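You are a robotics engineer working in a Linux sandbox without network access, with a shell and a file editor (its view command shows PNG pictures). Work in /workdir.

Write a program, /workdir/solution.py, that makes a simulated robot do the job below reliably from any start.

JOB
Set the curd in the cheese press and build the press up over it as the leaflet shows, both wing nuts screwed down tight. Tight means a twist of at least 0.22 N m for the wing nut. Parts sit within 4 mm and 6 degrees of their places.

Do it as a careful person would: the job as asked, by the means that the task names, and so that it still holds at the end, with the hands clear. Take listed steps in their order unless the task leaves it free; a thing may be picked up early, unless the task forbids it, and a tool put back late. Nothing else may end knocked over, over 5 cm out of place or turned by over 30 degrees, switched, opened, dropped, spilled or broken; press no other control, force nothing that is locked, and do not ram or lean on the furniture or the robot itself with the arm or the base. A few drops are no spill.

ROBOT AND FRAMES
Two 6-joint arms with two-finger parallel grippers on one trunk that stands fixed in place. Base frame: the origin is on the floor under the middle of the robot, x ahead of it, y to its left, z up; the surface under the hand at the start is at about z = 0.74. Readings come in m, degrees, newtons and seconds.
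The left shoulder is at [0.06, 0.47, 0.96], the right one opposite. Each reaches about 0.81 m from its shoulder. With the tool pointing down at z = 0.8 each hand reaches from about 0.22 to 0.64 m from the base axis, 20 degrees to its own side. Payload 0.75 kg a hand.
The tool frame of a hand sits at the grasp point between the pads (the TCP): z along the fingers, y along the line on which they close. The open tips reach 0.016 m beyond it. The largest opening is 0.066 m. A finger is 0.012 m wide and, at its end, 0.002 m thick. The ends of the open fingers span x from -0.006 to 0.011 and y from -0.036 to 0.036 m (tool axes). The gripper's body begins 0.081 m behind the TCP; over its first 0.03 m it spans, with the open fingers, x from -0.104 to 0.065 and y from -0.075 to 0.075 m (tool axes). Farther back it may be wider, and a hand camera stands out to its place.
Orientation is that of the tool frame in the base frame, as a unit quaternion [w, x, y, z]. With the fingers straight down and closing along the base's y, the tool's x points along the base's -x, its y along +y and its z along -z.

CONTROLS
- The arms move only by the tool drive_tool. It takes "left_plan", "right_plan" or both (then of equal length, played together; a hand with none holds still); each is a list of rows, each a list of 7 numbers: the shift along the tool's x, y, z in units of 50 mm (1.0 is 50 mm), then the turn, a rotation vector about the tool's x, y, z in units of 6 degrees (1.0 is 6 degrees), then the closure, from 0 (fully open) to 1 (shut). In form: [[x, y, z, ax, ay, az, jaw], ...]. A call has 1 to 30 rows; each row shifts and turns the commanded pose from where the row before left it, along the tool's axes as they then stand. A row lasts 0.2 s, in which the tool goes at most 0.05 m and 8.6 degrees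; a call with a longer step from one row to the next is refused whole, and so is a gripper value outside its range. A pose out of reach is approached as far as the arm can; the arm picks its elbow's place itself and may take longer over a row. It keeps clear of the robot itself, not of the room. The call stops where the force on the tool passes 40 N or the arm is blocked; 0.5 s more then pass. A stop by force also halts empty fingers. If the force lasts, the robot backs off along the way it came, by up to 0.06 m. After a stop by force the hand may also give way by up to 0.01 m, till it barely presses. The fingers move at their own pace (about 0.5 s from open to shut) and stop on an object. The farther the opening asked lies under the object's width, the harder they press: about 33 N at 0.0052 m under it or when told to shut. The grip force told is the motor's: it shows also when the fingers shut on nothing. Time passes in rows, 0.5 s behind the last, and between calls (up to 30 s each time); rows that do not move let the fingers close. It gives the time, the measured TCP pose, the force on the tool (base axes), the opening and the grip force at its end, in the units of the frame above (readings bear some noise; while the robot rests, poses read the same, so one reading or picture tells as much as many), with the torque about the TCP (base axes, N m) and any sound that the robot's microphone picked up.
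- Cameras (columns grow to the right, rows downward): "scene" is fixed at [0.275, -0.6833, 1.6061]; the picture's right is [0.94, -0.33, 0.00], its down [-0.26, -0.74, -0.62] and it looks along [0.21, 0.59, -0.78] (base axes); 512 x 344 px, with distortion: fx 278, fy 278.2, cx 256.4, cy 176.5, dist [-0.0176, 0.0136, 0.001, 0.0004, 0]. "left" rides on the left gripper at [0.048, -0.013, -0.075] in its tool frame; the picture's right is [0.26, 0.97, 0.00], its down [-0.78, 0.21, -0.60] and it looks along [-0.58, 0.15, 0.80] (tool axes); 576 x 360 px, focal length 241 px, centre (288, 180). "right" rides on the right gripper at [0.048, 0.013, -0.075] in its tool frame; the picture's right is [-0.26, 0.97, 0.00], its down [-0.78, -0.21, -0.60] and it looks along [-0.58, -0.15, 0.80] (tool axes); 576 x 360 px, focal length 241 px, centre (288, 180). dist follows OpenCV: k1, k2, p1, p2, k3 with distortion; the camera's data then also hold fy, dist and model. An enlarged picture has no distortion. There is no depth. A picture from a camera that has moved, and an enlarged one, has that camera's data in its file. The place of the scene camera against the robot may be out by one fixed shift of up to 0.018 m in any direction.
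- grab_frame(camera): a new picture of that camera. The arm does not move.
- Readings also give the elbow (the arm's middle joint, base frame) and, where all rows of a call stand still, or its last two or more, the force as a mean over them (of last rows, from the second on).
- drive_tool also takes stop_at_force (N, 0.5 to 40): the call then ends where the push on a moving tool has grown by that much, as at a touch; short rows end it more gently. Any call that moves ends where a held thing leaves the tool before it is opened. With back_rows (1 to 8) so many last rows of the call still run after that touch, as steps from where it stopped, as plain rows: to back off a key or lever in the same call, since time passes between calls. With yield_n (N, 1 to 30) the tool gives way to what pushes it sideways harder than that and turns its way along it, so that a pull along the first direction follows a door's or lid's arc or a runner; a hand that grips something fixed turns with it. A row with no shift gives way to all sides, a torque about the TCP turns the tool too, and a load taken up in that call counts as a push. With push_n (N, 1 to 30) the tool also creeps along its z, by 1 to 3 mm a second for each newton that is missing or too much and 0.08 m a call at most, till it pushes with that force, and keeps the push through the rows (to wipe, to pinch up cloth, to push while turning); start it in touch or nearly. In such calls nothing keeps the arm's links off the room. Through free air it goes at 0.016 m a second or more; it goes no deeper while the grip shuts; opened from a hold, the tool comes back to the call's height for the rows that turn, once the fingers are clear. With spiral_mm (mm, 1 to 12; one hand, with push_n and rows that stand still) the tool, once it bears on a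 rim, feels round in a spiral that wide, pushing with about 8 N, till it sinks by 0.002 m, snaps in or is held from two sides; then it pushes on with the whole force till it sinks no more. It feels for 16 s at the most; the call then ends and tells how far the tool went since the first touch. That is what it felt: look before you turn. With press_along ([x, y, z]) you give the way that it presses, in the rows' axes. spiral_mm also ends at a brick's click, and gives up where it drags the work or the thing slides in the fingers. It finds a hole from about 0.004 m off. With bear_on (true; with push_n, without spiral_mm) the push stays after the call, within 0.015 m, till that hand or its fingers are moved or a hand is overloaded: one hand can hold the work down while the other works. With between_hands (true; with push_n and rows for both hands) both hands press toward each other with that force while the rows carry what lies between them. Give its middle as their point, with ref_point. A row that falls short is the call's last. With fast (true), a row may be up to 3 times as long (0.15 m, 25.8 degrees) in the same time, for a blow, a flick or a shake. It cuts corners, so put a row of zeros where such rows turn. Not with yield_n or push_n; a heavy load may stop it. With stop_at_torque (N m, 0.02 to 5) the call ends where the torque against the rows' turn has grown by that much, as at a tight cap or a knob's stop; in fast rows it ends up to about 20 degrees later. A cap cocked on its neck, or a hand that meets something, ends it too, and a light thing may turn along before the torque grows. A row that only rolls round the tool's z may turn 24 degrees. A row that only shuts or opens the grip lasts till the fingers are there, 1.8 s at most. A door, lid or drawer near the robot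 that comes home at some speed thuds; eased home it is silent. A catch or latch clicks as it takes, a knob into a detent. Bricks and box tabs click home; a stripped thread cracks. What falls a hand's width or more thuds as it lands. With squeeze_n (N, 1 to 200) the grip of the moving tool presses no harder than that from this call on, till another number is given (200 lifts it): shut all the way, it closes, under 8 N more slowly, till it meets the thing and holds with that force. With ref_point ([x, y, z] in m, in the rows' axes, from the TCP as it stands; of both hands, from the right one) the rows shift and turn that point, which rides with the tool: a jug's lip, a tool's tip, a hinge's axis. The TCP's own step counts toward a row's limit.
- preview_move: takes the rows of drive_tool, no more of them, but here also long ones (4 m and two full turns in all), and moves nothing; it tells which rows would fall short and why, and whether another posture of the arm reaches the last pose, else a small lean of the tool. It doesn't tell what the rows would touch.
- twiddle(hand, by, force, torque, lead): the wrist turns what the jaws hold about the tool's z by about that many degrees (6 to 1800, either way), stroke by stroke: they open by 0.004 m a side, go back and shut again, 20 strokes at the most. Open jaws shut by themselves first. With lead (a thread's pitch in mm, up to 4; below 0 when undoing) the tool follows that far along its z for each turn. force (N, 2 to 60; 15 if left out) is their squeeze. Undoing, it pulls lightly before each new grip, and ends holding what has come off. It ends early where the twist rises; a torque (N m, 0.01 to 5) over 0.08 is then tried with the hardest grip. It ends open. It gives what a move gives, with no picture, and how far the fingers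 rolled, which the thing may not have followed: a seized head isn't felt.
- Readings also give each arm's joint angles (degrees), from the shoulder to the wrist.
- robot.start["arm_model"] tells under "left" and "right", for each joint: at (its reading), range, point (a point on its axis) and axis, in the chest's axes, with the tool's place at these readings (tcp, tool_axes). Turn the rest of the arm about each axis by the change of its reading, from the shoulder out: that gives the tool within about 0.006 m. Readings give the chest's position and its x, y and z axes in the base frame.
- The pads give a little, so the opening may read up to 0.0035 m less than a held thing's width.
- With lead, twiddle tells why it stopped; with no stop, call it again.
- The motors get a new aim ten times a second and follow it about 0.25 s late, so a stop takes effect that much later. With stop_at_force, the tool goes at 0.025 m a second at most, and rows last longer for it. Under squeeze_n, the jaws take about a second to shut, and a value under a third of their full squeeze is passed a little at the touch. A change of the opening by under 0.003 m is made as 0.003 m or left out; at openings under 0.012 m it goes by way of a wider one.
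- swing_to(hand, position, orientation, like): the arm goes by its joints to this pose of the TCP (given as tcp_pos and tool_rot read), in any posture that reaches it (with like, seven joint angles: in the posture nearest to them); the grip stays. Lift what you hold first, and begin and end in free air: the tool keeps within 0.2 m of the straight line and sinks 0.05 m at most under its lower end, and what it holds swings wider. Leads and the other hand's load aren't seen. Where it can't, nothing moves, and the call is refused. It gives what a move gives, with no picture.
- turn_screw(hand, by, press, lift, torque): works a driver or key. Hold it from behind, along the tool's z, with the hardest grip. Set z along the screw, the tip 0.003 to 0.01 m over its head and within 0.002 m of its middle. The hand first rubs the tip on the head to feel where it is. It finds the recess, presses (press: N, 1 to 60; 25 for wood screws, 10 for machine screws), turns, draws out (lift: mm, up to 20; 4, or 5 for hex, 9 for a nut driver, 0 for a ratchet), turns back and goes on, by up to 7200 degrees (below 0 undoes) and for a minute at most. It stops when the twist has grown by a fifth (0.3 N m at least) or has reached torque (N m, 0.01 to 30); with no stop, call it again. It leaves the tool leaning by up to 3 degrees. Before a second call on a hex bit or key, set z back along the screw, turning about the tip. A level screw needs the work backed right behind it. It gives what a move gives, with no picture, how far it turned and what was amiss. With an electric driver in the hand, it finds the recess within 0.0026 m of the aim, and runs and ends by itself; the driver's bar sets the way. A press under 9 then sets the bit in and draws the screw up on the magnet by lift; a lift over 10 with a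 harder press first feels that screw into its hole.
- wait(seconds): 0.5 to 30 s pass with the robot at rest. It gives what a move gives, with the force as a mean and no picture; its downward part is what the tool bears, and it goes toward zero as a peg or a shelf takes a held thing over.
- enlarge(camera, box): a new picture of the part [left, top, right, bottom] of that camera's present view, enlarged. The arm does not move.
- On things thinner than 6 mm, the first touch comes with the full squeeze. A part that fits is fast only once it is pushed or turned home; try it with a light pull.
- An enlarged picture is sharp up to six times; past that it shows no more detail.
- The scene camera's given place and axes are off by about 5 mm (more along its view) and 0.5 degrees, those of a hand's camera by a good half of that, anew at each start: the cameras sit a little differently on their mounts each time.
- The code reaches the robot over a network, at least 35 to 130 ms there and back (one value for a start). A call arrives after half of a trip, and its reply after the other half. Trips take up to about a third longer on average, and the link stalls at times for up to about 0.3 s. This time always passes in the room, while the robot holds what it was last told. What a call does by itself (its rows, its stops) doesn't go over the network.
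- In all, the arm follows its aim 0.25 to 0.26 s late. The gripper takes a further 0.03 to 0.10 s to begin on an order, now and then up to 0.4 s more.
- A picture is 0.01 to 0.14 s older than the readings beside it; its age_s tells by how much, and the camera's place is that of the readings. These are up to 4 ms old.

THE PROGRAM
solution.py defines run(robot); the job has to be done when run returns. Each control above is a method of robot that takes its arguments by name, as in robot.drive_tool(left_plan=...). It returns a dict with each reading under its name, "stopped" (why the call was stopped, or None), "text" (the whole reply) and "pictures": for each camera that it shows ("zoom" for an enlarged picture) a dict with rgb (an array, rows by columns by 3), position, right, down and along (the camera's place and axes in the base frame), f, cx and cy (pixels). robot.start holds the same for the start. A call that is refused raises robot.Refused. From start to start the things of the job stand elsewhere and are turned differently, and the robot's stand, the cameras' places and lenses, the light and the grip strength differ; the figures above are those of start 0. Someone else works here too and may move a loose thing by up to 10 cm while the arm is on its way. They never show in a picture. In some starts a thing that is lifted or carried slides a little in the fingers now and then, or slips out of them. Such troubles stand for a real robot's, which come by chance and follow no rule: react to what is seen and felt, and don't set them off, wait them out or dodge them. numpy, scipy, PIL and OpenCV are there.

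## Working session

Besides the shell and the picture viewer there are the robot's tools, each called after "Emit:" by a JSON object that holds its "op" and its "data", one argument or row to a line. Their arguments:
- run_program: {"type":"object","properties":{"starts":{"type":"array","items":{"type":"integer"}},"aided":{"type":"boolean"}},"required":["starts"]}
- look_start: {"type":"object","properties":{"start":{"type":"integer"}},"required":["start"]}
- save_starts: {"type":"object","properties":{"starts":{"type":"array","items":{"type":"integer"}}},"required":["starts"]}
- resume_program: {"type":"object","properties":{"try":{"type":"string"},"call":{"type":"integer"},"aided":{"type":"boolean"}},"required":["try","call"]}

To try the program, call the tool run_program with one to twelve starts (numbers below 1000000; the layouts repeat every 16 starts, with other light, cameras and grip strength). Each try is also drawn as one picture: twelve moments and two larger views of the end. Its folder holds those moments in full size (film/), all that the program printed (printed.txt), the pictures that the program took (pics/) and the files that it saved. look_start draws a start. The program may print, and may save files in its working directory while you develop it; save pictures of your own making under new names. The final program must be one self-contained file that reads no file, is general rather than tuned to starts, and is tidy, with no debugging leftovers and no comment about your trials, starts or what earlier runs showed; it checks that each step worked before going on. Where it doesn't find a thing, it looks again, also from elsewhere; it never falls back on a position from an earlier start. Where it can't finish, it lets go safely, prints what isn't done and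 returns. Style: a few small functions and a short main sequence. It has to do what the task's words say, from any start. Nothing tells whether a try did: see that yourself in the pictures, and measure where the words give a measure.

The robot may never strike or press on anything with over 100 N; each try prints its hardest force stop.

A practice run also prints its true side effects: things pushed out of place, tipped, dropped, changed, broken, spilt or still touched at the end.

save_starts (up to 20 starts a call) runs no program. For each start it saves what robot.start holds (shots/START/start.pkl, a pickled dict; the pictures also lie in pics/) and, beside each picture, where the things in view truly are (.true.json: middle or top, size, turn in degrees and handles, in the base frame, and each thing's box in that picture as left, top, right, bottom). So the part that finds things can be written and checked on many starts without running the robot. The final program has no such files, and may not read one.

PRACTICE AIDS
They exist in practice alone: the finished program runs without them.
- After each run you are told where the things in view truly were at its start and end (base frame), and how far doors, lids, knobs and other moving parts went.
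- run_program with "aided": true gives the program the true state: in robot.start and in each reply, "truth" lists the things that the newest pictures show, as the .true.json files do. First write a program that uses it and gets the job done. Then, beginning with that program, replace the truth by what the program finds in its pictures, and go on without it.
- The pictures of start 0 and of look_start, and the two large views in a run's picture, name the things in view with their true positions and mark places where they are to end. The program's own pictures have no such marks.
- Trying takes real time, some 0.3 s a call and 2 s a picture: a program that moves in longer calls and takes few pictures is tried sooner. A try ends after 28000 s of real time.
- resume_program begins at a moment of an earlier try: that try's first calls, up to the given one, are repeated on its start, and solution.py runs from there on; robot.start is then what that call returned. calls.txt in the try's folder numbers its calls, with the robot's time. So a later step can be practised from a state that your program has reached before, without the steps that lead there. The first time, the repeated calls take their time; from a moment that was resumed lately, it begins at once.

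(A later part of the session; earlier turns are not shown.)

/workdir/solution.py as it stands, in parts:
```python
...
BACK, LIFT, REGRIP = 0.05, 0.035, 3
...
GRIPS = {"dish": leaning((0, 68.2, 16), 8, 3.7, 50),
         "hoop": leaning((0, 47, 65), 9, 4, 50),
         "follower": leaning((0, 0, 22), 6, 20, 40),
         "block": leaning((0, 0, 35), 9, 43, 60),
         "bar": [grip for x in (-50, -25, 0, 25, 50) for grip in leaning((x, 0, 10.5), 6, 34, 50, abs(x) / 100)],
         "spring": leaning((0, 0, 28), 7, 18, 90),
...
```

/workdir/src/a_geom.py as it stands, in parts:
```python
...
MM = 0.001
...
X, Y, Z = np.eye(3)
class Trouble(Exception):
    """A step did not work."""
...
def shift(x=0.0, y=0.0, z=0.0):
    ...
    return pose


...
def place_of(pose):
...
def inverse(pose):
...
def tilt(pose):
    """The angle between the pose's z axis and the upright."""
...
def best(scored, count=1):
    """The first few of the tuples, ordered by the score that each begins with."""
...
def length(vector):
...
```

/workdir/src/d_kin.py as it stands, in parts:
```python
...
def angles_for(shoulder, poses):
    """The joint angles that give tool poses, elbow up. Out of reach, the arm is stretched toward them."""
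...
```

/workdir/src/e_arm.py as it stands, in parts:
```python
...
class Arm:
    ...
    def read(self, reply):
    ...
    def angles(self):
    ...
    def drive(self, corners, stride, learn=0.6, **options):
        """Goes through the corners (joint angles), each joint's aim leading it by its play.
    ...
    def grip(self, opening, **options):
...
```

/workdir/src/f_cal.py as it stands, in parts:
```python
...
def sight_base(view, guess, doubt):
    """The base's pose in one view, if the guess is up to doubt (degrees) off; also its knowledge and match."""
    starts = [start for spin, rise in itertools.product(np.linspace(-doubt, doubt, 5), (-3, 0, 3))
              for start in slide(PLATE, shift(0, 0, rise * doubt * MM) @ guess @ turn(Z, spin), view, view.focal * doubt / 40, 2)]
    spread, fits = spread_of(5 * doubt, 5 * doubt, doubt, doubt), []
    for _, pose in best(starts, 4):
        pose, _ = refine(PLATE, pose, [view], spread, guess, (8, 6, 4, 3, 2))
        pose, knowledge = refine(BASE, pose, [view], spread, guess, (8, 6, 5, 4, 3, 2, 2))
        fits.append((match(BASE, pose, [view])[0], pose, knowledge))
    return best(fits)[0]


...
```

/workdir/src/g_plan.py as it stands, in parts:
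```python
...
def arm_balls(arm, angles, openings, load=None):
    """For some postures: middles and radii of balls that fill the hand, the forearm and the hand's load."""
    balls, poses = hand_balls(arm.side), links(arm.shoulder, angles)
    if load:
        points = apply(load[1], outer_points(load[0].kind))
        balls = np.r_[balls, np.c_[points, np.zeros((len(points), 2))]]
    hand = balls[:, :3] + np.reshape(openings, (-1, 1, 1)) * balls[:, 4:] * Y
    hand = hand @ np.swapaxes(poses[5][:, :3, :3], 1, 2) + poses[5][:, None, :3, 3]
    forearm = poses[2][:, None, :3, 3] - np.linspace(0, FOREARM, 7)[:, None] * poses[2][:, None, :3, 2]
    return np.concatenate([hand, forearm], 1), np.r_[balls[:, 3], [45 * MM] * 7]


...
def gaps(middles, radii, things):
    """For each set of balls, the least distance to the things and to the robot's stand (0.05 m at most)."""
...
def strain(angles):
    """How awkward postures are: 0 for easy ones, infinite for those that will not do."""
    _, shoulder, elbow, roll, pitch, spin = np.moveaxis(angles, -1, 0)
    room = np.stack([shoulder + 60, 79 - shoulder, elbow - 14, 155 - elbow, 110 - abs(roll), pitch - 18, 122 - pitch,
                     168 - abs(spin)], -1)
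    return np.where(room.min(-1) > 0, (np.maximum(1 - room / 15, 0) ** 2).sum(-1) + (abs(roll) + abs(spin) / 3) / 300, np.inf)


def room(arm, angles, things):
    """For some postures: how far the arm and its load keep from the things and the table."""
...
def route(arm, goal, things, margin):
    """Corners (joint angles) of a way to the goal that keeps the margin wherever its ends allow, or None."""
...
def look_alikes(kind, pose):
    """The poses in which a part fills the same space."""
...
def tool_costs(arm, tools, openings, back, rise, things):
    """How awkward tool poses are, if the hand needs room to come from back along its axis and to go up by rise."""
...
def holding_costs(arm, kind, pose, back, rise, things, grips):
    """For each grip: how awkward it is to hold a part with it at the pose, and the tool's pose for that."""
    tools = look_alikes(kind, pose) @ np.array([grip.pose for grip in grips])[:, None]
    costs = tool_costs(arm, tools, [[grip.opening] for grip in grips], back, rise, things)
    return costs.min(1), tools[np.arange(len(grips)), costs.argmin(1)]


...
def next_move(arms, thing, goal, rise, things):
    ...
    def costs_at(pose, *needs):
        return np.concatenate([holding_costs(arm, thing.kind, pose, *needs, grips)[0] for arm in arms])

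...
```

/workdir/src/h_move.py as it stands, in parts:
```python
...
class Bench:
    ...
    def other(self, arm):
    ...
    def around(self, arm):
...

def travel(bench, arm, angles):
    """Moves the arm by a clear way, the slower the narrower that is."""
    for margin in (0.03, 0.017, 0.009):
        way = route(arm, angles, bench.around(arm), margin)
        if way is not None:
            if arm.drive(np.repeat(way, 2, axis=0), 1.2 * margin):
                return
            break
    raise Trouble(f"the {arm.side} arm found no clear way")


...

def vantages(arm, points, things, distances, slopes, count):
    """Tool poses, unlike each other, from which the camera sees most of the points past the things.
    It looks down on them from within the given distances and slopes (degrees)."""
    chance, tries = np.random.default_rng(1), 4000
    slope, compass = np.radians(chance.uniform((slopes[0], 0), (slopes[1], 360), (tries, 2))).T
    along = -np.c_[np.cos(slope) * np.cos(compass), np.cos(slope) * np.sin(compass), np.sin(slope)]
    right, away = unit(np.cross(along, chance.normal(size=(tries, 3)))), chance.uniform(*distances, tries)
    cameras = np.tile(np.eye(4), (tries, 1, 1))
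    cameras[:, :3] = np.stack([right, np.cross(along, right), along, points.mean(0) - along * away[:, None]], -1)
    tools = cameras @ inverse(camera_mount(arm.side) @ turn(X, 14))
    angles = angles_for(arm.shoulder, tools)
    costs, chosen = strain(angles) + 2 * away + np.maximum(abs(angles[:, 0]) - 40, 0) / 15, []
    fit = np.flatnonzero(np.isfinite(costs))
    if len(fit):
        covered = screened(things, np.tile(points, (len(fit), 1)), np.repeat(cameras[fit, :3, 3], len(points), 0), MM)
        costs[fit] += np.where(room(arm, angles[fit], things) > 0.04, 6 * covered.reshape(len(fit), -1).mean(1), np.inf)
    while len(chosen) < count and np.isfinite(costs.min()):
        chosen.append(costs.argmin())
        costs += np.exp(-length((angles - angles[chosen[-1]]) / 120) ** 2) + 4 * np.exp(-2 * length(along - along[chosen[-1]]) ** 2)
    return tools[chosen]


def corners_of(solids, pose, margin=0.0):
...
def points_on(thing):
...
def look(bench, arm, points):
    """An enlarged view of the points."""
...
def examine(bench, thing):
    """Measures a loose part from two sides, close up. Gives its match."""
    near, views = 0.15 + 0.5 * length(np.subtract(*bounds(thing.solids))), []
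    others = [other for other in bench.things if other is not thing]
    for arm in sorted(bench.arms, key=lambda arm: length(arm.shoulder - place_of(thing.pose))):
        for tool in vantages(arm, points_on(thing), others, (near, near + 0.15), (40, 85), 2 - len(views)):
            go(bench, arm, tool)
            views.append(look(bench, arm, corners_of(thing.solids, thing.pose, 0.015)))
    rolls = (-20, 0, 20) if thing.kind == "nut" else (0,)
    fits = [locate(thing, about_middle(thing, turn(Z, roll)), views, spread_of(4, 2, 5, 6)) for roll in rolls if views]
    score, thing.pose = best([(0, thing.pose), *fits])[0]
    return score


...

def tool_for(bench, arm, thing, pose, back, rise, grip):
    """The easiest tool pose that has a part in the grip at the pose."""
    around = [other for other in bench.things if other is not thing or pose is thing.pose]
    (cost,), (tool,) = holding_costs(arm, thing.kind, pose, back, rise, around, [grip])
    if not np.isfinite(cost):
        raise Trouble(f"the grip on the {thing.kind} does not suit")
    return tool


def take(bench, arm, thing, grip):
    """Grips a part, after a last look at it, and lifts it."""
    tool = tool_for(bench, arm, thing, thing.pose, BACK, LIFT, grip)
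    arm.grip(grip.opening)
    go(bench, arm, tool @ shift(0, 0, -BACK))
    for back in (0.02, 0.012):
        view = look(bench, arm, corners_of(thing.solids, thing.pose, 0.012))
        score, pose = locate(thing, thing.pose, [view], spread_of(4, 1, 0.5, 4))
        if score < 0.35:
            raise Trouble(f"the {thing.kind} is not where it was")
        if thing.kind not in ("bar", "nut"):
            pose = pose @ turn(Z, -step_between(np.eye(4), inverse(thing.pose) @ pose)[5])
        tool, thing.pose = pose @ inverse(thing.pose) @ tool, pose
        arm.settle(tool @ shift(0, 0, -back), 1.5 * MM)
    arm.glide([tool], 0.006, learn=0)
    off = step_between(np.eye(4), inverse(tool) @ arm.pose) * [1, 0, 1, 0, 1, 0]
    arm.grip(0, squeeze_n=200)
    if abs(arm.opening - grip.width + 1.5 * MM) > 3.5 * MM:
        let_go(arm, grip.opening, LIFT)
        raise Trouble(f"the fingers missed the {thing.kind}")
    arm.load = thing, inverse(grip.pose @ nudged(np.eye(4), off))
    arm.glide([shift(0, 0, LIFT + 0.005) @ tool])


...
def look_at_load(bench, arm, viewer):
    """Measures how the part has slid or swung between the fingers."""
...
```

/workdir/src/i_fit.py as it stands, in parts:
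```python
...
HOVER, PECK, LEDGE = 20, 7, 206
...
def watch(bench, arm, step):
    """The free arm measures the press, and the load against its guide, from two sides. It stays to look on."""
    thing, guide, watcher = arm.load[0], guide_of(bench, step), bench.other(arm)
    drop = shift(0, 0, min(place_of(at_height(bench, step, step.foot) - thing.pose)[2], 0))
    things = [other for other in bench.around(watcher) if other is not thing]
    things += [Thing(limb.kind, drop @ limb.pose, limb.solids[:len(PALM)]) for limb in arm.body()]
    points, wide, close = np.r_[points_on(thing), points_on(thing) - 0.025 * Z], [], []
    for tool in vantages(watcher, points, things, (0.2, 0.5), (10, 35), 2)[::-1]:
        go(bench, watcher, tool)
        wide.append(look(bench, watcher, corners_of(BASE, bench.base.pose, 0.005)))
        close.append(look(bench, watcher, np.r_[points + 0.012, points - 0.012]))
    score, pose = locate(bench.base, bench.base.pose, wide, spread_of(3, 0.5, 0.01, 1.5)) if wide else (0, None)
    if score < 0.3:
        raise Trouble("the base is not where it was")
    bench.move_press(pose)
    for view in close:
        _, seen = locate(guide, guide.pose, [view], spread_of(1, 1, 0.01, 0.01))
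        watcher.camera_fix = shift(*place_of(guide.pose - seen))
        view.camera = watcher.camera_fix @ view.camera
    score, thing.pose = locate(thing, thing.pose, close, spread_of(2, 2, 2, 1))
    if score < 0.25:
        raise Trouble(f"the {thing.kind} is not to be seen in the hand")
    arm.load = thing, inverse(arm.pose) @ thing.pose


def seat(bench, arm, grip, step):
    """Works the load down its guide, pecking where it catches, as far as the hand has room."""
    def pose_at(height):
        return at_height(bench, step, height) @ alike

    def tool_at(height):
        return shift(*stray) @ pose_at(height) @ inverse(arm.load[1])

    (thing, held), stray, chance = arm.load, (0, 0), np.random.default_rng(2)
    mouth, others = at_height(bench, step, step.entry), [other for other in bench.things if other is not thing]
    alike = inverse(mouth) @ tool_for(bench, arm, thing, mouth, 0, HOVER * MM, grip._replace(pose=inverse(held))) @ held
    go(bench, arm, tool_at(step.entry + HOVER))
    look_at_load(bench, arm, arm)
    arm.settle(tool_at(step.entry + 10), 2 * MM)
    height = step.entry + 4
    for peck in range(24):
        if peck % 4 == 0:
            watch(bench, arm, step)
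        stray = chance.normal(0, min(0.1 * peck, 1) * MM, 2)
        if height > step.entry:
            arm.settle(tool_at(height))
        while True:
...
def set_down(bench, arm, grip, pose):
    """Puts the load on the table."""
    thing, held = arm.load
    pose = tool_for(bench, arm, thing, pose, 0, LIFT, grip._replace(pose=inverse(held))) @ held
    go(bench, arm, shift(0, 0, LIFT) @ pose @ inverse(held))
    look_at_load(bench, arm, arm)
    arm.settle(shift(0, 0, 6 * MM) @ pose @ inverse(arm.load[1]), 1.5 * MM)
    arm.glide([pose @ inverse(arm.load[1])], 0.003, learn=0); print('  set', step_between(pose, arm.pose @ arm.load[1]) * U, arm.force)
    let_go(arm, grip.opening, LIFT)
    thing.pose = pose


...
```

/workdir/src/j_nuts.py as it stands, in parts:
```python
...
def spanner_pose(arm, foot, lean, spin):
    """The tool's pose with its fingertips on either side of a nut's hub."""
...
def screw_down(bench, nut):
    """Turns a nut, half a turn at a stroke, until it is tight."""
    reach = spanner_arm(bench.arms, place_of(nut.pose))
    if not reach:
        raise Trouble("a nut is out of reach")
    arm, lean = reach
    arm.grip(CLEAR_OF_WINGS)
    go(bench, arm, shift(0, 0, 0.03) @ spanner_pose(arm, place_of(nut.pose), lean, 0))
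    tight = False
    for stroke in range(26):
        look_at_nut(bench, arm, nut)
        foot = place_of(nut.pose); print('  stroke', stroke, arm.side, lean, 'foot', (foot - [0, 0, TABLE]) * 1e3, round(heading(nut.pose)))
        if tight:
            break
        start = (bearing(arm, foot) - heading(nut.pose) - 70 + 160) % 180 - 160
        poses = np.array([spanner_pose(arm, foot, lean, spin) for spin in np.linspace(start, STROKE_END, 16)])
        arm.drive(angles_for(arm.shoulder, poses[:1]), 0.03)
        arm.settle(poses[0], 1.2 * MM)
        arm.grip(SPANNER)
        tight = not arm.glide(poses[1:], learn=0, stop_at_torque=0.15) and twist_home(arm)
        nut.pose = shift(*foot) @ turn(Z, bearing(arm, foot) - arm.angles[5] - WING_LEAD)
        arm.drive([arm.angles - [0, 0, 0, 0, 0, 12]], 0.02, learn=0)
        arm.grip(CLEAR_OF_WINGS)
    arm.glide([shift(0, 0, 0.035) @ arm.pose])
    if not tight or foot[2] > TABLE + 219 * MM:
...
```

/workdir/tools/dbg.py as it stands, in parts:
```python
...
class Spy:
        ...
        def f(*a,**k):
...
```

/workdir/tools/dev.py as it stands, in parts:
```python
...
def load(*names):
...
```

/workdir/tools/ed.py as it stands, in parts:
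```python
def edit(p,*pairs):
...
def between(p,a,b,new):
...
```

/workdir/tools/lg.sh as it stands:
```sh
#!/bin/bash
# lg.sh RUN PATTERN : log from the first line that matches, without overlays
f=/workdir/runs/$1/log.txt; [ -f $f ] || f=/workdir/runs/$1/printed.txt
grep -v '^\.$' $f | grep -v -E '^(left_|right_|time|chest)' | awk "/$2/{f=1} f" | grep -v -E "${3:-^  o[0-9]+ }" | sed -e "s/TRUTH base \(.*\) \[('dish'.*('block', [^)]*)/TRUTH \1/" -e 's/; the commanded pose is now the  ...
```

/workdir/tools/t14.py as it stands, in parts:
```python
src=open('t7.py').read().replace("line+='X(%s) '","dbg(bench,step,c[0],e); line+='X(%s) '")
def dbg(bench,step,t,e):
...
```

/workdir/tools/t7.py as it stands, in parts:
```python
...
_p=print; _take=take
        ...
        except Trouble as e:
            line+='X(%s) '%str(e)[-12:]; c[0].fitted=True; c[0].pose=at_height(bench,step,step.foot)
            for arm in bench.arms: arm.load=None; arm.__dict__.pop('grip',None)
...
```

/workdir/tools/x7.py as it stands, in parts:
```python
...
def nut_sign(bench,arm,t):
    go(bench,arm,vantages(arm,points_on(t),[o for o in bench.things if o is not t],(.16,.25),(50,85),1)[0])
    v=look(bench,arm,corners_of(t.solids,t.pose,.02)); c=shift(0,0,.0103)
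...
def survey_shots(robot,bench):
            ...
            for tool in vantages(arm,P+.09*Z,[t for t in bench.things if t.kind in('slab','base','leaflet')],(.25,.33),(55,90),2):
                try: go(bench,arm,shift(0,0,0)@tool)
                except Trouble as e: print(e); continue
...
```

```bash
cd /workdir/tools; export OMP_NUM_THREADS=1; cat > t15.py <<'E'
src=open('t7.py').read().replace("line+='X(%s) '","dbg(bench,step,c[0],e); line+='X(%s) '")
def dbg(bench,step,t,e):
    import traceback
    if 'no hand' not in str(e): _p([f.name for f in traceback.extract_tb(e.__traceback__)][1:],[(a.side,place_of(a.pose),a.angles.round(),room(a,a.angles[None],bench.around(a))) for a in bench.arms]); return
    G=GRIPS[t.kind]
    for arm in bench.arms:
        tools=(look_alikes(t.kind,t.pose)@np.array([g.pose for g in G])[:,None]); c=tool_costs(arm,tools,[[g.opening] for g in G],BACK,LIFT,[])
        for i,j in np.argwhere(np.isfinite(c))[:12]:
            q=angles_for(arm.shoulder,np.array([tools[i,j],tools[i,j]@shift(0,0,-BACK)])); m,r=arm_balls(arm,q,G[i].opening); out=[]
            for o in bench.things:
                d=np.array([gaps(m[:,k:k+1],r[k:k+1],[o]).min() for k in range(len(r))])
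                if d.min()<.002: out.append((o.kind,round(d.min()*1e3),int(d.argmin()),len(r)))
            _p(arm.side,round(180-tilt(tools[i,j])),q[0].round(),out)
exec(src)
E
(timeout 570 python3 t15.py 0 > /tmp/a.txt 2>&1 &  timeout 570 python3 t15.py 4 > /tmp/b.txt 2>&1; wait); cat /tmp/a.txt /tmp/b.txt
```

```text
right 40 [41. 70. 48. -7. 22.  9.] [('base', -20, 69, 75), ('dish', -3, 0, 75), ('hoop', -3, 27, 75), ('follower', 2, 27, 75), ('block', -1, 27, 75), ('bar', -5, 2, 75), ('spring', -23, 69, 75), ('bar', -34, 69, 75), ('washer', -26, 69, 75)]
right 30 [41. 76. 32. -3. 42.  5.] [('base', -22, 70, 75), ('spring', -4, 70, 75), ('bar', -28, 70, 75), ('washer', -25, 70, 75)]
0: dish:L0 hoop:L20 follower:L20 block:R0 bar:R10 R10 spring:R10 spring:R40 bar:R10 washer:R0 washer:R40 nut:X(to its place) nut:R50  250 1750 25
['fit_part', 'finish', 'seat', 'go', 'travel'] [('left', array([0.4106, 0.3468, 0.804 ]), array([-19.,  32., 104.,   0.,  44.,  -1.]), array([0.0399])), ('right', array([ 0.2998, -0.423 ,  1.09  ]), array([ 11., -10.,  95.,   0.,  96.,  11.]), array([0.05]))]
left 60 [ -43.   76.   45.   89.   18. -100.] [('base', -28, 69, 75), ('bar', -12, 68, 75)]
left 50 [-43.  77.  37.  42.  24. -53.] [('base', -21, 70, 75)]
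left 50 [-43.  77.  39.  45.  22. 123.] [('base', -24, 70, 75)]
4: dish:L0 X(no clear way) hoop:L30 follower:L10 block:L0 bar:R20 spring:R0 spring:X(to its place) bar:R20 washer:R10 washer:R40 nut:R50 nut:R110 R50  223 1606 27
```

```bash
cd /workdir
cat > /tmp/e.py <<'E'
import sys; sys.path.insert(0,'/workdir/tools')
from ed import *
edit('src/g_plan.py',('[45 * MM] * 7','[38 * MM] * 7'),('pitch - 18','pitch - 12'),
('''    """For each grip: how awkward it is to hold a part with it at the pose, and the tool's pose for that."""''','''    """For each grip and each way to hold a part with it at the pose: how awkward that is, and the tool's pose."""'''),
('''    costs = tool_costs(arm, tools, [[grip.opening] for grip in grips], back, rise, things)
    return costs.min(1), tools[np.arange(len(grips)), costs.argmin(1)]''','''    return tool_costs(arm, tools, [[grip.opening] for grip in grips], back, rise, things), tools'''),
('*needs, grips)[0] for arm','*needs, grips)[0].min(1) for arm'))
between('src/h_move.py','def travel','def vantages','''def travel(bench, arm, poses):
    """Takes the tool to the first of the poses that has a clear way, the slower the narrower that is. Gives that pose."""
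    for pose, margin in itertools.product(poses, (0.03, 0.017, 0.009)):
        way = route(arm, angles_for(arm.shoulder, pose), bench.around(arm), margin)
        if way is not None:
            if not arm.drive(np.repeat(way, 2, axis=0), 1.2 * margin):
                raise Trouble(f"the {arm.side} arm was stopped on its way")
            return pose
    raise Trouble(f"the {arm.side} arm found no clear way")


def park(bench, arm):
    if length(place_of(arm.rest - arm.pose)) > 0.03:
        travel(bench, arm, [arm.rest])


def go(bench, arm, poses):
    """Travels when the other arm, unless it is busy, has made room."""
    if not bench.other(arm).load:
        park(bench, bench.other(arm))
    return travel(bench, arm, poses)


''')
edit('src/h_move.py',('''    for arm in sorted(bench.arms, key=lambda arm: length(arm.shoulder - place_of(thing.pose))):
        for tool in vantages(arm, points_on(thing), others, (near, near + 0.15), (40, 85), 2 - len(views)):
            go(bench, arm, tool)
            views.append(look(bench, arm, corners_of(thing.solids, thing.pose, 0.015)))
''','''    arm = min(bench.arms, key=lambda arm: length(arm.shoulder - place_of(thing.pose)))
    tools = vantages(arm, points_on(thing), others, (near, near + 0.2), (35, 85), 6)
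    for first in (1, 0):
        go(bench, arm, tools[first::2])
        views.append(look(bench, arm, corners_of(thing.solids, thing.pose, 0.015)))
'''),(' for roll in rolls if views]',' for roll in rolls]'),('best([(0, thing.pose), *fits])','best(fits)'),
('''            go(bench, arm, tool)
            count''','''            go(bench, arm, [tool, arm.pose])
            count'''),
('''    tool = tool_for(bench, arm, thing, thing.pose, BACK, LIFT, grip)
    arm.grip(grip.opening)
    go(bench, arm, tool @ shift(0, 0, -BACK))
''','''    tools = tools_for(bench, arm, thing, thing.pose, BACK, LIFT, grip)
    arm.grip(grip.opening)
    tool = go(bench, arm, tools @ shift(0, 0, -BACK)) @ shift(0, 0, BACK)
'''))
between('src/h_move.py','def tool_for','def take','''def tools_for(bench, arm, thing, pose, back, rise, grip):
    """The easiest tool poses that have a part in the grip at the pose."""
    around = [other for other in bench.things if other is not thing or pose is thing.pose]
    (costs,), (tools,) = holding_costs(arm, thing.kind, pose, back, rise, around, [grip])
    return tools[np.argsort(costs)[:min(np.isfinite(costs).sum(), 5)]]


def carry(bench, arm, grip, pose, rise):
    """Brings the load to rise above a pose or a look-alike of it, and gives that."""
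    thing, held = arm.load
    tools = tools_for(bench, arm, thing, pose, 0, rise, grip._replace(pose=inverse(held)))
    pose = shift(0, 0, -rise) @ go(bench, arm, shift(0, 0, rise) @ tools) @ held
    look_at_load(bench, arm, arm)
    return pose


''')
edit('src/i_fit.py',('''    for tool in vantages(watcher, points, things, (0.2, 0.5), (10, 35), 2)[::-1]:
        go(bench, watcher, tool)
''','''    tools = vantages(watcher, points, things, (0.2, 0.5), (10, 35), 6)
    for first in (1, 0):
        go(bench, watcher, tools[first::2])
'''),(' if wide else (0, None)',''),
('''    (thing, held), stray, chance = arm.load, (0, 0), np.random.default_rng(2)
''','''    thing, stray, chance = arm.load[0], (0, 0), np.random.default_rng(2)
'''),
('''    alike = inverse(mouth) @ tool_for(bench, arm, thing, mouth, 0, HOVER * MM, grip._replace(pose=inverse(held))) @ held
    go(bench, arm, tool_at(step.entry + HOVER))
    look_at_load(bench, arm, arm)
''','''    alike = inverse(mouth) @ carry(bench, arm, grip, mouth, HOVER * MM)
'''),
('''    thing, held = arm.load
    pose = tool_for(bench, arm, thing, pose, 0, LIFT, grip._replace(pose=inverse(held))) @ held
    go(bench, arm, shift(0, 0, LIFT) @ pose @ inverse(held))
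    look_at_load(bench, arm, arm)
''','''    thing, pose = arm.load[0], carry(bench, arm, grip, pose, LIFT)
'''))
edit('src/j_nuts.py',('go(bench, arm, shift(0, 0, 0.03) @ spanner_pose(arm, place_of(nut.pose), lean, 0))','go(bench, arm, [shift(0, 0, 0.03) @ spanner_pose(arm, place_of(nut.pose), lean, spin) for spin in (0, -90, 90)])'))
edit('tools/x7.py',('(.16,.25),(50,85),1)[0])','(.16,.35),(40,85),3))'),('go(bench,arm,shift(0,0,0)@tool)','go(bench,arm,[tool])'))
s=open('/workdir/tools/t14.py').read().replace(',G)[0])',',G)[0].min(1))'); open('/workdir/tools/t14.py','w').write(s)
E
python3 /tmp/e.py; cd tools; export OMP_NUM_THREADS=1; (timeout 570 python3 t7.py 0 4 3 > /tmp/a.txt 2>&1 &  timeout 570 python3 t7.py 5 13 6 > /tmp/b.txt 2>&1; wait); cat /tmp/a.txt /tmp/b.txt; cd ..; python3 tools/build.py tools/aid.py tools/dbg.py tools/x7.py
```

```text
0: dish:L0 hoop:L20 follower:L20 block:R0 bar:R0 spring:R10 spring:R40 bar:R10 washer:R0 washer:R40 nut:X(to its place) nut:R50  236 1676 22
4: dish:L0 hoop:L30 follower:L10 block:L0 bar:R20 spring:R0 spring:L50 bar:R20 washer:R10 washer:R40 nut:R50 nut:R110 R50  263 1926 22
3: dish:L0 hoop:L0 follower:L0 block:L0 bar:R20 spring:R20 spring:L0 bar:R20 washer:R0 washer:R40 nut:R90 R40 nut:R90 R50  271 1888 25
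5: dish:L0 hoop:L0 follower:L10 block:L10 bar:R20 spring:R10 spring:R50 bar:R20 washer:R0 washer:R50 nut:R90 R40 nut:R50  263 1907 25
13: dish:L0 hoop:L20 follower:L10 block:L10 bar:R10 spring:L20 spring:R10 bar:R10 washer:R30 washer:R0 nut:L50  231 1592 19
6: dish:L0 hoop:L0 follower:L10 block:L10 bar:R20 spring:R0 bar:R20 washer:R0 washer:R40 nut:R40 nut:R90 R40  238 1768 21
1316 lines
```

Emit:
{"op": "run_program", "data": {
  "starts": [3,5,6,1],
  "aided": true
}}

```text
start 3: the program crashed; ended at 769 s after 531 calls; force stops 1, the hardest at 40 N; side effects: cheese spring1 is still touched; picture: runs/026_start3/film.png
truly, at the start (base frame, m): press base middle [0.393, 0.031, 0.857], turned -93.0 degrees; whey dish middle [0.28, 0.263, 0.752], turned -91.0 degrees; curd hoop middle [0.58, 0.236, 0.777], turned 161.0 degrees; round follower middle [0.522, 0.427, 0.756], turned 103.0 degrees; pusher block middle [0.325, 0.443, 0.762], turned 125.0 degrees; cross bar middle [0.269, -0.268, 0.749], turned -86.0 degrees; coil spring middle [0.579, -0.141, 0.76], turned -81.0 degrees; coil spring middle [0.232, 0.04, 0.76], turned 133.0 degrees; cross bar middle [0.351, -0.269, 0.749], turned -96.0 degrees; brass washer middle [0.487, -0.249, 0.757], turned -90.0 degrees; brass washer middle [0.487, -0.304, 0.757], turned -90.0 degrees; wing nut middle [0.529, -0.194, 0.748], turned 144.0 degrees; wing nut middle [0.568, -0.353, 0.748], turned 42.0 degrees; press parts board middle [0.463, -0.228, 0.751], turned -90.0 degrees; leaflet middle [0.73, -0.301, 0.873], turned -88.0 degrees
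truly, at the end (base frame, m): press base middle [0.413, -0.023, 0.857], turned -114.0 degrees; whey dish middle [0.414, -0.021, 0.778], turned 5.0 degrees; curd hoop middle [0.415, -0.023, 0.807], turned 80.0 degrees; round follower middle [0.415, -0.022, 0.834], turned 33.0 degrees; pusher block middle [0.416, -0.021, 0.854], turned 65.0 degrees; cross bar middle [0.414, -0.023, 0.887], turned 66.0 degrees; coil spring middle [0.549, -0.069, 0.748], turned 6.0 degrees; coil spring middle [0.375, -0.11, 0.909], turned 95.0 degrees; cross bar middle [0.351, -0.269, 0.749], turned -96.0 degrees; brass washer middle [0.479, -0.311, 0.757], turned -82.0 degrees; brass washer middle [0.487, -0.365, 0.757], turned -82.0 degrees; wing nut middle [0.529, -0.194, 0.748], turned 144.0 degrees; wing nut middle [0.568, -0.353, 0.748], turned 42.0 degrees; press parts board middle [0.452, -0.297, 0.751], turned -81.0 degrees; leaflet middle [0.73, -0.301, 0.873], turned -88.0 degrees
Traceback (most recent call last):
  File "solution.py", line 1304, in run
    checkpoint(bench,'step',step=k); fit_part(bench,STEPS[k]); report(robot); k+=1
                                     ~~~~~~~~^^^^^^^^^^^^^^^^
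  File "solution.py", line 1097, in fit_part
    finish(bench, arm, grip, step)
    ~~~~~~^^^^^^^^^^^^^^^^^^^^^^^^
  File "solution.py", line 1109, in finish
    raise Trouble(f"the {thing.kind} does not sit in its place")
<run_path>.Trouble: the spring does not sit in its place

During handling of the above exception, another exception occurred:

Traceback (most recent call last):
  File "solution.py", line 1307, in run
    if not aided_recover(robot,bench): break
           ~~~~~~~~~~~~~^^^^^^^^^^^^^
  File "solution.py", line 1283, in aided_recover
    arm.grip(.04); arm.glide([shift(0,0,.04)@arm.pose]); park(bench,arm)
                                                         ~~~~^^^^^^^^^^^
  File "solution.py", line 824, in park
    travel(bench, arm, [arm.rest])
    ~~~~~~^^^^^^^^^^^^^^^^^^^^^^^^
  File "solution.py", line 817, in travel
    raise Trouble(f"the {arm.side} arm was stopped on its way")
<run_path>.Trouble: the right arm was stopped on its way

start 5: the program ran to its end; ended at 980 s after 660 calls; force stops 2, the hardest at 47 N; side effects: cheese spring1 is still touched; picture: runs/026_start5/film.png
truly, at the start (base frame, m): press base middle [0.424, 0.018, 0.857], turned -88.0 degrees; whey dish middle [0.303, 0.245, 0.752], turned -90.0 degrees; curd hoop middle [0.554, 0.229, 0.777], turned -97.0 degrees; round follower middle [0.508, 0.378, 0.756], turned 179.0 degrees; pusher block middle [0.303, 0.407, 0.762], turned -141.0 degrees; cross bar middle [0.249, -0.256, 0.749], turned 110.0 degrees; coil spring middle [0.24, 0.002, 0.76], turned 114.0 degrees; coil spring middle [0.551, -0.268, 0.76], turned 60.0 degrees; cross bar middle [0.353, -0.301, 0.749], turned -88.0 degrees; brass washer middle [0.49, -0.305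, 0.757], turned -90.0 degrees; brass washer middle [0.49, -0.36, 0.757], turned -90.0 degrees; wing nut middle [0.512, -0.189, 0.756], turned -140.0 degrees; wing nut middle [0.549, -0.407, 0.748], turned -112.0 degrees; press parts board middle [0.465, -0.285, 0.751], turned -90.0 degrees; leaflet middle [0.711, -0.237, 0.873], turned -82.0 degrees
truly, at the end (base frame, m): press base middle [0.433, 0.018, 0.857], turned -83.0 degrees; whey dish middle [0.433, 0.016, 0.778], turned 36.0 degrees; curd hoop middle [0.434, 0.016, 0.807], turned -98.0 degrees; round follower middle [0.435, 0.015, 0.834], turned 103.0 degrees; pusher block middle [0.435, 0.015, 0.854], turned 94.0 degrees; cross bar middle [0.433, 0.018, 0.888], turned 97.0 degrees; coil spring middle [0.445, -0.077, 0.91], turned 92.0 degrees; coil spring middle [0.289, -0.424, 1.075], turned 45.0 degrees; cross bar middle [0.353, -0.301, 0.749], turned -88.0 degrees; wing nut middle [0.512, -0.189, 0.756], turned -140.0 degrees; wing nut middle [0.549, -0.407, 0.748], turned -112.0 degrees; press parts board middle [0.465, -0.285, 0.751], turned -90.0 degrees

start 6: the program ran to its end; ended at 576 s after 285 calls; force stops 0; side effects: none; picture: runs/026_start6/film.png
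truly, at the start (base frame, m): press base middle [0.422, -0.016, 0.857], turned -88.0 degrees; whey dish middle [0.301, 0.243, 0.752], turned -82.0 degrees; curd hoop middle [0.521, 0.227, 0.777], turned -126.0 degrees; round follower middle [0.55, 0.373, 0.756], turned 162.0 degrees; pusher block middle [0.283, 0.508, 0.762], turned 166.0 degrees; cross bar middle [0.255, -0.059, 0.749], turned 113.0 degrees; coil spring middle [0.419, -0.379, 0.768], turned -97.0 degrees; cross bar middle [0.329, -0.317, 0.749], turned -79.0 degrees; brass washer middle [0.49, -0.305, 0.757], turned -90.0 degrees; brass washer middle [0.49, -0.36, 0.757], turned -90.0 degrees; wing nut middle [0.532, -0.43, 0.748], turned -46.0 degrees; wing nut middle [0.549, -0.254, 0.748], turned 102.0 degrees; press parts board middle [0.465, -0.285, 0.751], turned -90.0 degrees; leaflet middle [0.741, -0.27, 0.873], turned -87.0 degrees
truly, at the end (base frame, m): press base middle [0.422, -0.016, 0.857], turned -88.0 degrees; whey dish middle [0.422, -0.017, 0.778], turned 50.0 degrees; curd hoop middle [0.422, -0.018, 0.807], turned -13.0 degrees; round follower middle [0.421, -0.017, 0.834], turned 127.0 degrees; pusher block middle [0.283, 0.508, 0.762], turned 166.0 degrees; cross bar middle [0.255, -0.059, 0.749], turned 113.0 degrees; coil spring middle [0.419, -0.379, 0.768], turned -97.0 degrees; cross bar middle [0.329, -0.317, 0.749], turned -79.0 degrees; brass washer middle [0.49, -0.305, 0.757], turned -90.0 degrees; brass washer middle [0.49, -0.36, 0.757], turned -90.0 degrees; wing nut middle [0.532, -0.43, 0.748], turned -46.0 degrees; press parts board middle [0.465, -0.285, 0.751], turned -90.0 degrees

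start 1: the program ran to its end; ended at 736 s after 483 calls; force stops 0; side effects: cheese spring1 is still touched; picture: runs/026_start1/film.png
truly, at the start (base frame, m): press base middle [0.392, -0.069, 0.857], turned -86.0 degrees; whey dish middle [0.271, 0.181, 0.752], turned -89.0 degrees; curd hoop middle [0.587, 0.068, 0.777], turned 99.0 degrees; round follower middle [0.373, 0.335, 0.756], turned -43.0 degrees; pusher block middle [0.231, 0.355, 0.762], turned -173.0 degrees; cross bar middle [0.224, -0.275, 0.749], turned -93.0 degrees; coil spring middle [0.541, -0.06, 0.76], turned -9.0 degrees; coil spring middle [0.524, -0.023, 0.76], turned 0.0 degrees; cross bar middle [0.284, -0.36, 0.749], turned -89.0 degrees; brass washer middle [0.449, -0.36, 0.757], turned -84.0 degrees; brass washer middle [0.454, -0.415, 0.757], turned -84.0 degrees; wing nut middle [0.42, -0.496, 0.748], turned -109.0 degrees; wing nut middle [0.381, -0.299, 0.756], turned 10.0 degrees; press parts board middle [0.422, -0.343, 0.751], turned -84.0 degrees; leaflet middle [0.69, -0.277, 0.873], turned -87.0 degrees
truly, at the end (base frame, m): press base middle [0.392, -0.069, 0.857], turned -85.0 degrees; whey dish middle [0.393, -0.068, 0.778], turned 35.0 degrees; curd hoop middle [0.393, -0.067, 0.807], turned 124.0 degrees; round follower middle [0.393, -0.067, 0.834], turned 153.0 degrees; pusher block middle [0.394, -0.068, 0.854], turned -71.0 degrees; cross bar middle [0.393, -0.069, 0.887], turned -86.0 degrees; coil spring middle [0.4, -0.164, 0.911], turned -17.0 degrees; coil spring middle [0.294, 0.422, 1.076], turned 66.0 degrees; cross bar middle [0.284, -0.36, 0.749], turned -89.0 degrees; brass washer middle [0.449, -0.36, 0.757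], turned -84.0 degrees; brass washer middle [0.454, -0.415, 0.757], turned -84.0 degrees; wing nut middle [0.42, -0.496, 0.748], turned -109.0 degrees; wing nut middle [0.381, -0.299, 0.756], turned 10.0 degrees; press parts board middle [0.422, -0.343, 0.751], turned -84.0 degrees
```

```bash
cd /workdir; for s in 3 6; do echo == $s; tools/lg.sh 026_start$s calibrated '^  (o[0-9]+ |examined|opening)' | cut -c1-170 | head -100; done
```

```text
== 3
calibrated [11.    1.42  0.    0.    0.    0.19] [65]
dish left lean 0 [ 4. 68. 24.] final call 80
  sink 33.2 lag 1.5 [ 0.17 -1.31  0.   -0.24  0.03 -0.49] [-4.3  6.6  0.4] call 106
  sink 29.3 lag 3.6 [-0.52 -0.46  0.   -0.35  0.07 -0.26] [ 0.7 -2.3  1.2] call 108
  sink 27.8 lag 5.4 [ 0.04 -0.05  0.   -0.16 -0.28 -0.21] [-4.4  7.6  2.4] call 110
  check 0.74 [-0.09 -0.58  0.3  -0.49 -0.34  0.  ] 0.29502571917507103
  TRUTH base [0.393, 0.031, 0.857] -93.0 0 [('dish', [-1.0, 1.0, 26.0], 0)]
hoop left lean 0 [ 4. 47. 72.] final call 120
  sink 31.9 lag 0.7 [ 1.54 -1.16  0.   -0.41 -0.62  0.42] [ 6.5 -9.7 -3.2] call 145
  check 0.74 [2.17 2.78 0.43 0.4  0.23 0.  ] 0.4308170096635755
TROUBLE the hoop does not sit in its place
hoop left lean 0 [ 4. 47. 72.] final call 160
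  sink 35.7 lag 5.0 [ 0.18 -0.53  0.01 -1.07 -1.01 -0.51] [-1.4  1.  -0.8] call 188
  sink 32.1 lag 3.8 [-0.92  0.08  0.   -0.34 -0.26 -0.24] [-14.1  15.1  -4. ] call 190
  sink 32.2 lag 5.7 [-0.75 -0.08  0.   -0.4  -0.19 -0.41] [-12.3  14.1  -2.3] call 192
  sink 33.3 lag 4.1 [ 0.56 -1.62  0.   -0.45 -0.22 -0.15] [-4.3  4.3 -2. ] call 196
  sink 32.9 lag 6.7 [ 1.47 -2.46  0.   -0.7  -0.47 -0.18] [-2.5  4.   1.1] call 198
  sink 35.6 lag 5.8 [ 1.34 -1.18  0.   -0.42 -0.64 -0.12] [ 2.  -2.4 -0.8] call 202
  sink 36.9 lag 4.1 [ 0.15 -1.08  0.   -0.33 -0.46 -0.16] [ 2.3 -2.7 -1.7] call 207
  sink 36.1 lag 6.9 [ 0.35 -2.87  0.   -0.68 -0.51 -0.17] [-8.9  6.9 -2.7] call 209
  sink 35.9 lag 2.4 [-0.5  -0.48  0.    0.03  0.31 -0.2 ] [ 4.  -3.2 -0.4] call 220
  sink 30.0 lag 2.0 [-1.09 -1.45  0.   -0.68  0.36 -0.1 ] [ 10.3 -10.6   0.3] call 222
  check 0.72 [ 0.21  1.1   0.04  0.19  0.48 -0.  ] 0.040273661992676346
  TRUTH base [0.393, 0.031, 0.857] -93.0 0 [('dish', [-0.0, 1.0, 26.0], 0), ('hoop', [-0.0, 2.0, 30.0], 0)]
TROUBLE the follower is not where it was
  refound follower [0.47 0.42 0.74] 3.52019892386405e-06
follower left lean 0 [ 4.  0. 32.] final call 243
  sink 100.9 lag -0.2 [-0.57  0.85  0.    0.85  0.36  0.07] [ 0.7 -0.4  2.1] call 269
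  sink 93.9 lag 1.4 [ 0.55 -1.03  0.01 -1.03 -1.16  0.07] [ 12.1 -15.6  -2.2] call 271
  sink 87.2 lag 1.4 [-0.57  0.42  0.    1.06  0.74 -0.06] [-11.5  12.9  -1.1] call 273
  sink 79.6 lag -0.5 [-0.8  -0.19  0.   -0.   -0.07 -0.  ] [ 11.  -13.3  -3.1] call 275
  check 0.53 [-0.64 -1.2   0.39  0.97  0.1   0.01] 0.3834337344383182
  TRUTH base [0.393, 0.031, 0.857] -93.0 0 [('dish', [-0.0, 1.0, 26.0], 0), ('hoop', [-0.0, 2.0, 30.0], 0), ('follower', [1.0, 2.0, 78.0], 0)]
block left lean 0 [ 4.  0. 42.] final call 285
  sink 107.4 lag 0.4 [ 2.43 -2.05  0.    0.12  0.    0.14] [-2.   2.   1.2] call 312
  sink 102.3 lag 2.0 [ 1.66 -1.6   0.   -0.09 -0.05  0.03] [ 11.3 -15.4   0.1] call 314
  sink 98.3 lag 3.2 [ 1.85 -2.06  0.   -0.29 -0.09  0.02] [ 10.3 -14.8  -0.7] call 316
  sink 93.9 lag 2.9 [ 2.16 -2.39  0.   -0.5  -0.23 -0.08] [ 12.4 -14.6   0.4] call 318
  check 0.70 [-1.16  1.65 -0.22  0.62  0.88  0.  ] -0.22544459083742585
  TRUTH [0.393, 0.031, 0.857] -93.0 0]
bar right lean 20 [32.  0. 19.] final call 328
  sink 226.0 lag -4.0 [ 0.12 -0.12  0.    0.15 -0.45  0.06] [12.2 13.6  2. ] call 351
  sink 220.0 lag 1.6 [ 0.39 -0.29  0.    0.15 -0.6  -0.02] [0.8 1.4 2.9] call 353
  sink 213.7 lag 1.2 [ 1.25 -0.05  0.    0.15 -0.52  0.01] [0.8 1.6 3.4] call 355
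  sink 206.4 lag 0.1 [ 0.57 -0.51  0.    0.1  -0.37 -0.16] [4.  4.6 3. ] call 357
  sink 202.9 lag 7.2 [ 0.9  -0.3   0.   -1.75 -0.5  -0.24] [3.9 3.7 6.7] call 359
  sink 203.4 lag 2.8 [ 0.66 -0.37  0.   -1.42 -0.54  0.02] [12.  15.2  1.5] call 362
  sink 201.8 lag 10.2 [ 0.86 -0.27  0.01 -2.28 -0.52  0.07] [ 9.8 11.8  3.4] call 364
  sink 204.0 lag 2.6 [ 1.05  0.49  0.   -1.03 -0.16  0.15] [0.8 3.1 2.8] call 367
  sink 195.6 lag -0.8 [ 1.42 -0.36  0.   -0.26 -0.32 -0.11] [12.  12.2 -0.1] call 369
  sink 190.3 lag 2.2 [ 1.43 -0.28  0.    0.14 -0.54 -0.03] [3.4 2.6 3.4] call 371
  sink 185.8 lag 3.7 [ 1.51 -0.18  0.    0.41 -0.85  0.07] [2.  2.5 3.1] call 373
  sink 181.0 lag 2.4 [ 1.8  -0.28  0.    0.02 -0.51 -0.15] [-3.9 -5.3 -0.1] call 375
  sink 175.2 lag 1.6 [ 1.58 -0.2   0.    0.1  -0.54 -0.05] [2.1 1.8 3. ] call 377
  sink 169.6 lag 1.5 [ 1.63 -0.17  0.   -0.01 -0.33 -0.01] [2.  2.1 3.7] call 379
  sink 164.7 lag 2.2 [ 1.54 -0.12  0.   -0.01 -0.37 -0.  ] [0.3 0.5 2.5] call 381
  sink 159.3 lag 1.8 [ 1.68 -0.08  0.   -0.01 -0.32 -0.07] [1.1 1.3 2.5] call 383
  sink 154.3 lag 2.1 [ 1.66 -0.01  0.    0.02 -0.25 -0.02] [1.3 2.5 3. ] call 385
  no room
  check 0.67 [-0.36  0.75  2.35 -0.01  0.69  0.54] 2.3504583318853243
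  TRUTH [0.393, 0.031, 0.857] -93.0 0, ('bar', [1.0, 0.0, 137.0], 0)]
spring right lean 20 [ 0.  0. 38.] final call 396
  STOPPED call 407  in row 5 (right hand): the held thing left the tool
TROUBLE the spring slipped out of the fingers
  refound spring [ 0.54 -0.07  0.75] 90.0
spring right lean 10 [ 2.  0. 38.] final call 418
  sink 233.8 lag 3.3 [ 0.78  0.33  0.    0.39 -0.19 -0.2 ] [11.4 12.8  4.2] call 444
  sink 233.9 lag 7.2 [ 1.31  1.4   0.    0.17 -0.26 -0.04] [ 0.  -0.7  7. ] call 446
  sink 235.3 lag 4.4 [0.1  0.68 0.   0.06 0.25 0.01] [5.6 6.  3.2] call 451
  sink 233.9 lag 5.8 [ 1.26  1.52  0.    0.83 -0.43 -0.12] [11.3 12.1  5.9] call 453
  sink 233.9 lag 2.9 [ 0.8   1.1   0.    0.52 -0.17 -0.02] [10.9 13.2  4.9] call 459
  sink 233.4 lag 6.8 [ 0.13  0.25  0.01 -1.35  1.13 -0.2 ] [ 6.8  7.2 12.1] call 461
  sink 234.1 lag 3.6 [ 0.97  1.4   0.    0.65 -0.77  0.23] [ 8.9 11.9  5.3] call 465
  sink 234.2 lag 7.1 [ 1.    1.22  0.    0.39 -0.26  0.07] [-5.3 -4.1  4.6] call 467
  sink 235.1 lag 4.6 [ 1.84  2.07  0.06  3.63 -2.58  0.04] [5.  4.9 7. ] call 478
  sink 228.1 lag 0.4 [ 1.26  0.24  0.03  2.69 -1.57  0.02] [-10.2 -12.8  -5.4] call 480
  sink 224.1 lag 3.4 [ 1.18  0.89  0.01  1.82 -1.22  0.1 ] [-10.1 -13.5  -2.2] call 482
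  sink 224.4 lag 7.4 [ 1.04  0.52  0.    0.63 -0.69  0.04] [-10.6 -14.8   0. ] call 484
  sink 224.2 lag 2.9 [ 0.04 -0.43  0.01 -1.23  0.8   0.01] [11.4 14.2  4.8] call 487
  sink 219.9 lag 2.9 [ 0.02  0.16  0.    0.83 -0.68 -0.12] [ 9.1 12.   6.5] call 489
  sink 221.2 lag 8.4 [-0.06  0.18  0.    0.92 -0.47 -0.1 ] [-12.6 -15.1   0.5] call 491
  sink 222.6 lag 4.8 [ 0.7   0.3   0.03  2.8  -1.55  0.06] [11.9 13.9  7.1] call 494
  sink 220.2 lag 4.7 [ 0.12 -0.03  0.    0.87 -0.35 -0.21] [-12.4 -13.4   0.7] call 496
  sink 220.0 lag 6.9 [-0.28 -0.47  0.   -0.68  0.43 -0.17] [-10.9 -14.    0. ] call 498
  sink 221.9 lag 5.2 [-0.55 -0.63  0.02 -2.36  1.32 -0.06] [ 8.3 10.2  6.3] call 501
  sink 220.3 lag 1.5 [ 1.84 -0.05  0.04  3.06 -1.78  0.08] [14.3 14.9  4.3] call 510
  sink 217.7 lag 4.8 [ 1.29 -0.11  0.01  1.64 -1.2   0.02] [-12.9 -16.9  -0.2] call 512
  sink 217.7 lag 7.0 [ 0.87 -0.37  0.   -0.09  0.1  -0.23] [-4.9 -7.7  5.5] call 514
  sink 214.4 lag 0.1 [ 1.56  0.26  0.01  1.9  -1.06  0.02] [ 6.5  6.3 -0.5] call 517
  sink 207.9 lag 0.8 [-0.64 -3.17  0.01  1.82 -1.06 -0.21] [-2.3 -4.1 10.4] call 519
  sink 158.6 lag -40.7 [-12.39 -21.51   0.19  -6.22   4.9   -0.36] [6.2 5.4 3.6] call 521
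  check 0.13 [-0.93  0.47 -0.56 -0.45 -1.14  0.  ] -0.565338531132234
TROUBLE the spring does not sit in its place
  STOPPED call 531  in row 7 (right hand): the force on the tool passed its limit at 40 N (the readings are from after the stop)
== 6
calibrated [-0.05  1.08  0.    0.    0.    0.93] [69]
dish left lean 0 [ 4. 68. 24.] final call 84
  sink 32.7 lag 1.5 [ 0.77 -0.78  0.    0.62  0.08  0.02] [-1.4  2.5  1.2] call 108
  sink 30.3 lag 6.2 [ 1.5  -2.73  0.   -0.12 -1.13 -0.05] [  8.1 -15.2  -3. ] call 110
  sink 30.5 lag 2.0 [ 0.69 -2.41  0.   -0.28  0.03 -0.24] [-1.   2.   3.1] call 114
  sink 27.2 lag 4.3 [ 0.86 -1.37  0.    0.28  0.27  0.26] [ 3.2 -5.9  7.5] call 116
  check 0.76 [ 0.17 -1.18  0.77  0.14  0.41 -0.  ] 0.7708767632744612
  TRUTH base [0.422, -0.016, 0.857] -88.0 0 [('dish', [0.0, 1.0, 26.0], 0)]
hoop left lean 0 [ 4. 47. 72.] final call 126
  sink 29.5 lag -2.1 [ 0.76 -0.03  0.   -0.42 -0.07  0.06] [-3.6  4.5 -1.7] call 150
  check 0.67 [ 1.46 -0.83 -0.27 -0.03  0.37  0.  ] -0.2688304573559286
  TRUTH base [0.422, -0.016, 0.857] -88.0 0 [('dish', [0.0, 2.0, 26.0], 0), ('hoop', [-1.0, 2.0, 30.0], 0)]
follower left lean 10 [ 2.  0. 32.] final call 161
  sink 101.8 lag 2.1 [ 1.4  -0.25  0.01 -1.59 -1.82  0.16] [ 10.6 -15.    3.7] call 184
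  sink 94.9 lag 0.8 [-0.92 -1.13  0.   -0.69 -0.45 -0.22] [-13.4  17.1  -1.3] call 186
  sink 87.7 lag 5.3 [ 0.97 -1.48  0.11 -5.47 -3.84 -0.11] [-9.9 13.1 -0.5] call 188
  no room
  check 0.16 [-22.22  26.2   -3.93   6.37   1.82  -0.62] -4.041721897101446
TROUBLE the follower does not sit in its place
TROUBLE the follower is not where it was
TROUBLE the follower is not where it was
TROUBLE the follower is not where it was
TROUBLE the follower is not where it was
TROUBLE the follower is not where it was
TROUBLE the follower is not where it was
TROUBLE the follower is not where it was
  TRUTH base [0.422, -0.016, 0.857] -88.0 0 [('dish', [1.0, -0.0, 26.0], 0), ('hoop', [2.0, -0.0, 30.0], 0), ('follower', [1.0, -1.0, 78.0], 0)]
[285] 457.8120131492615
```

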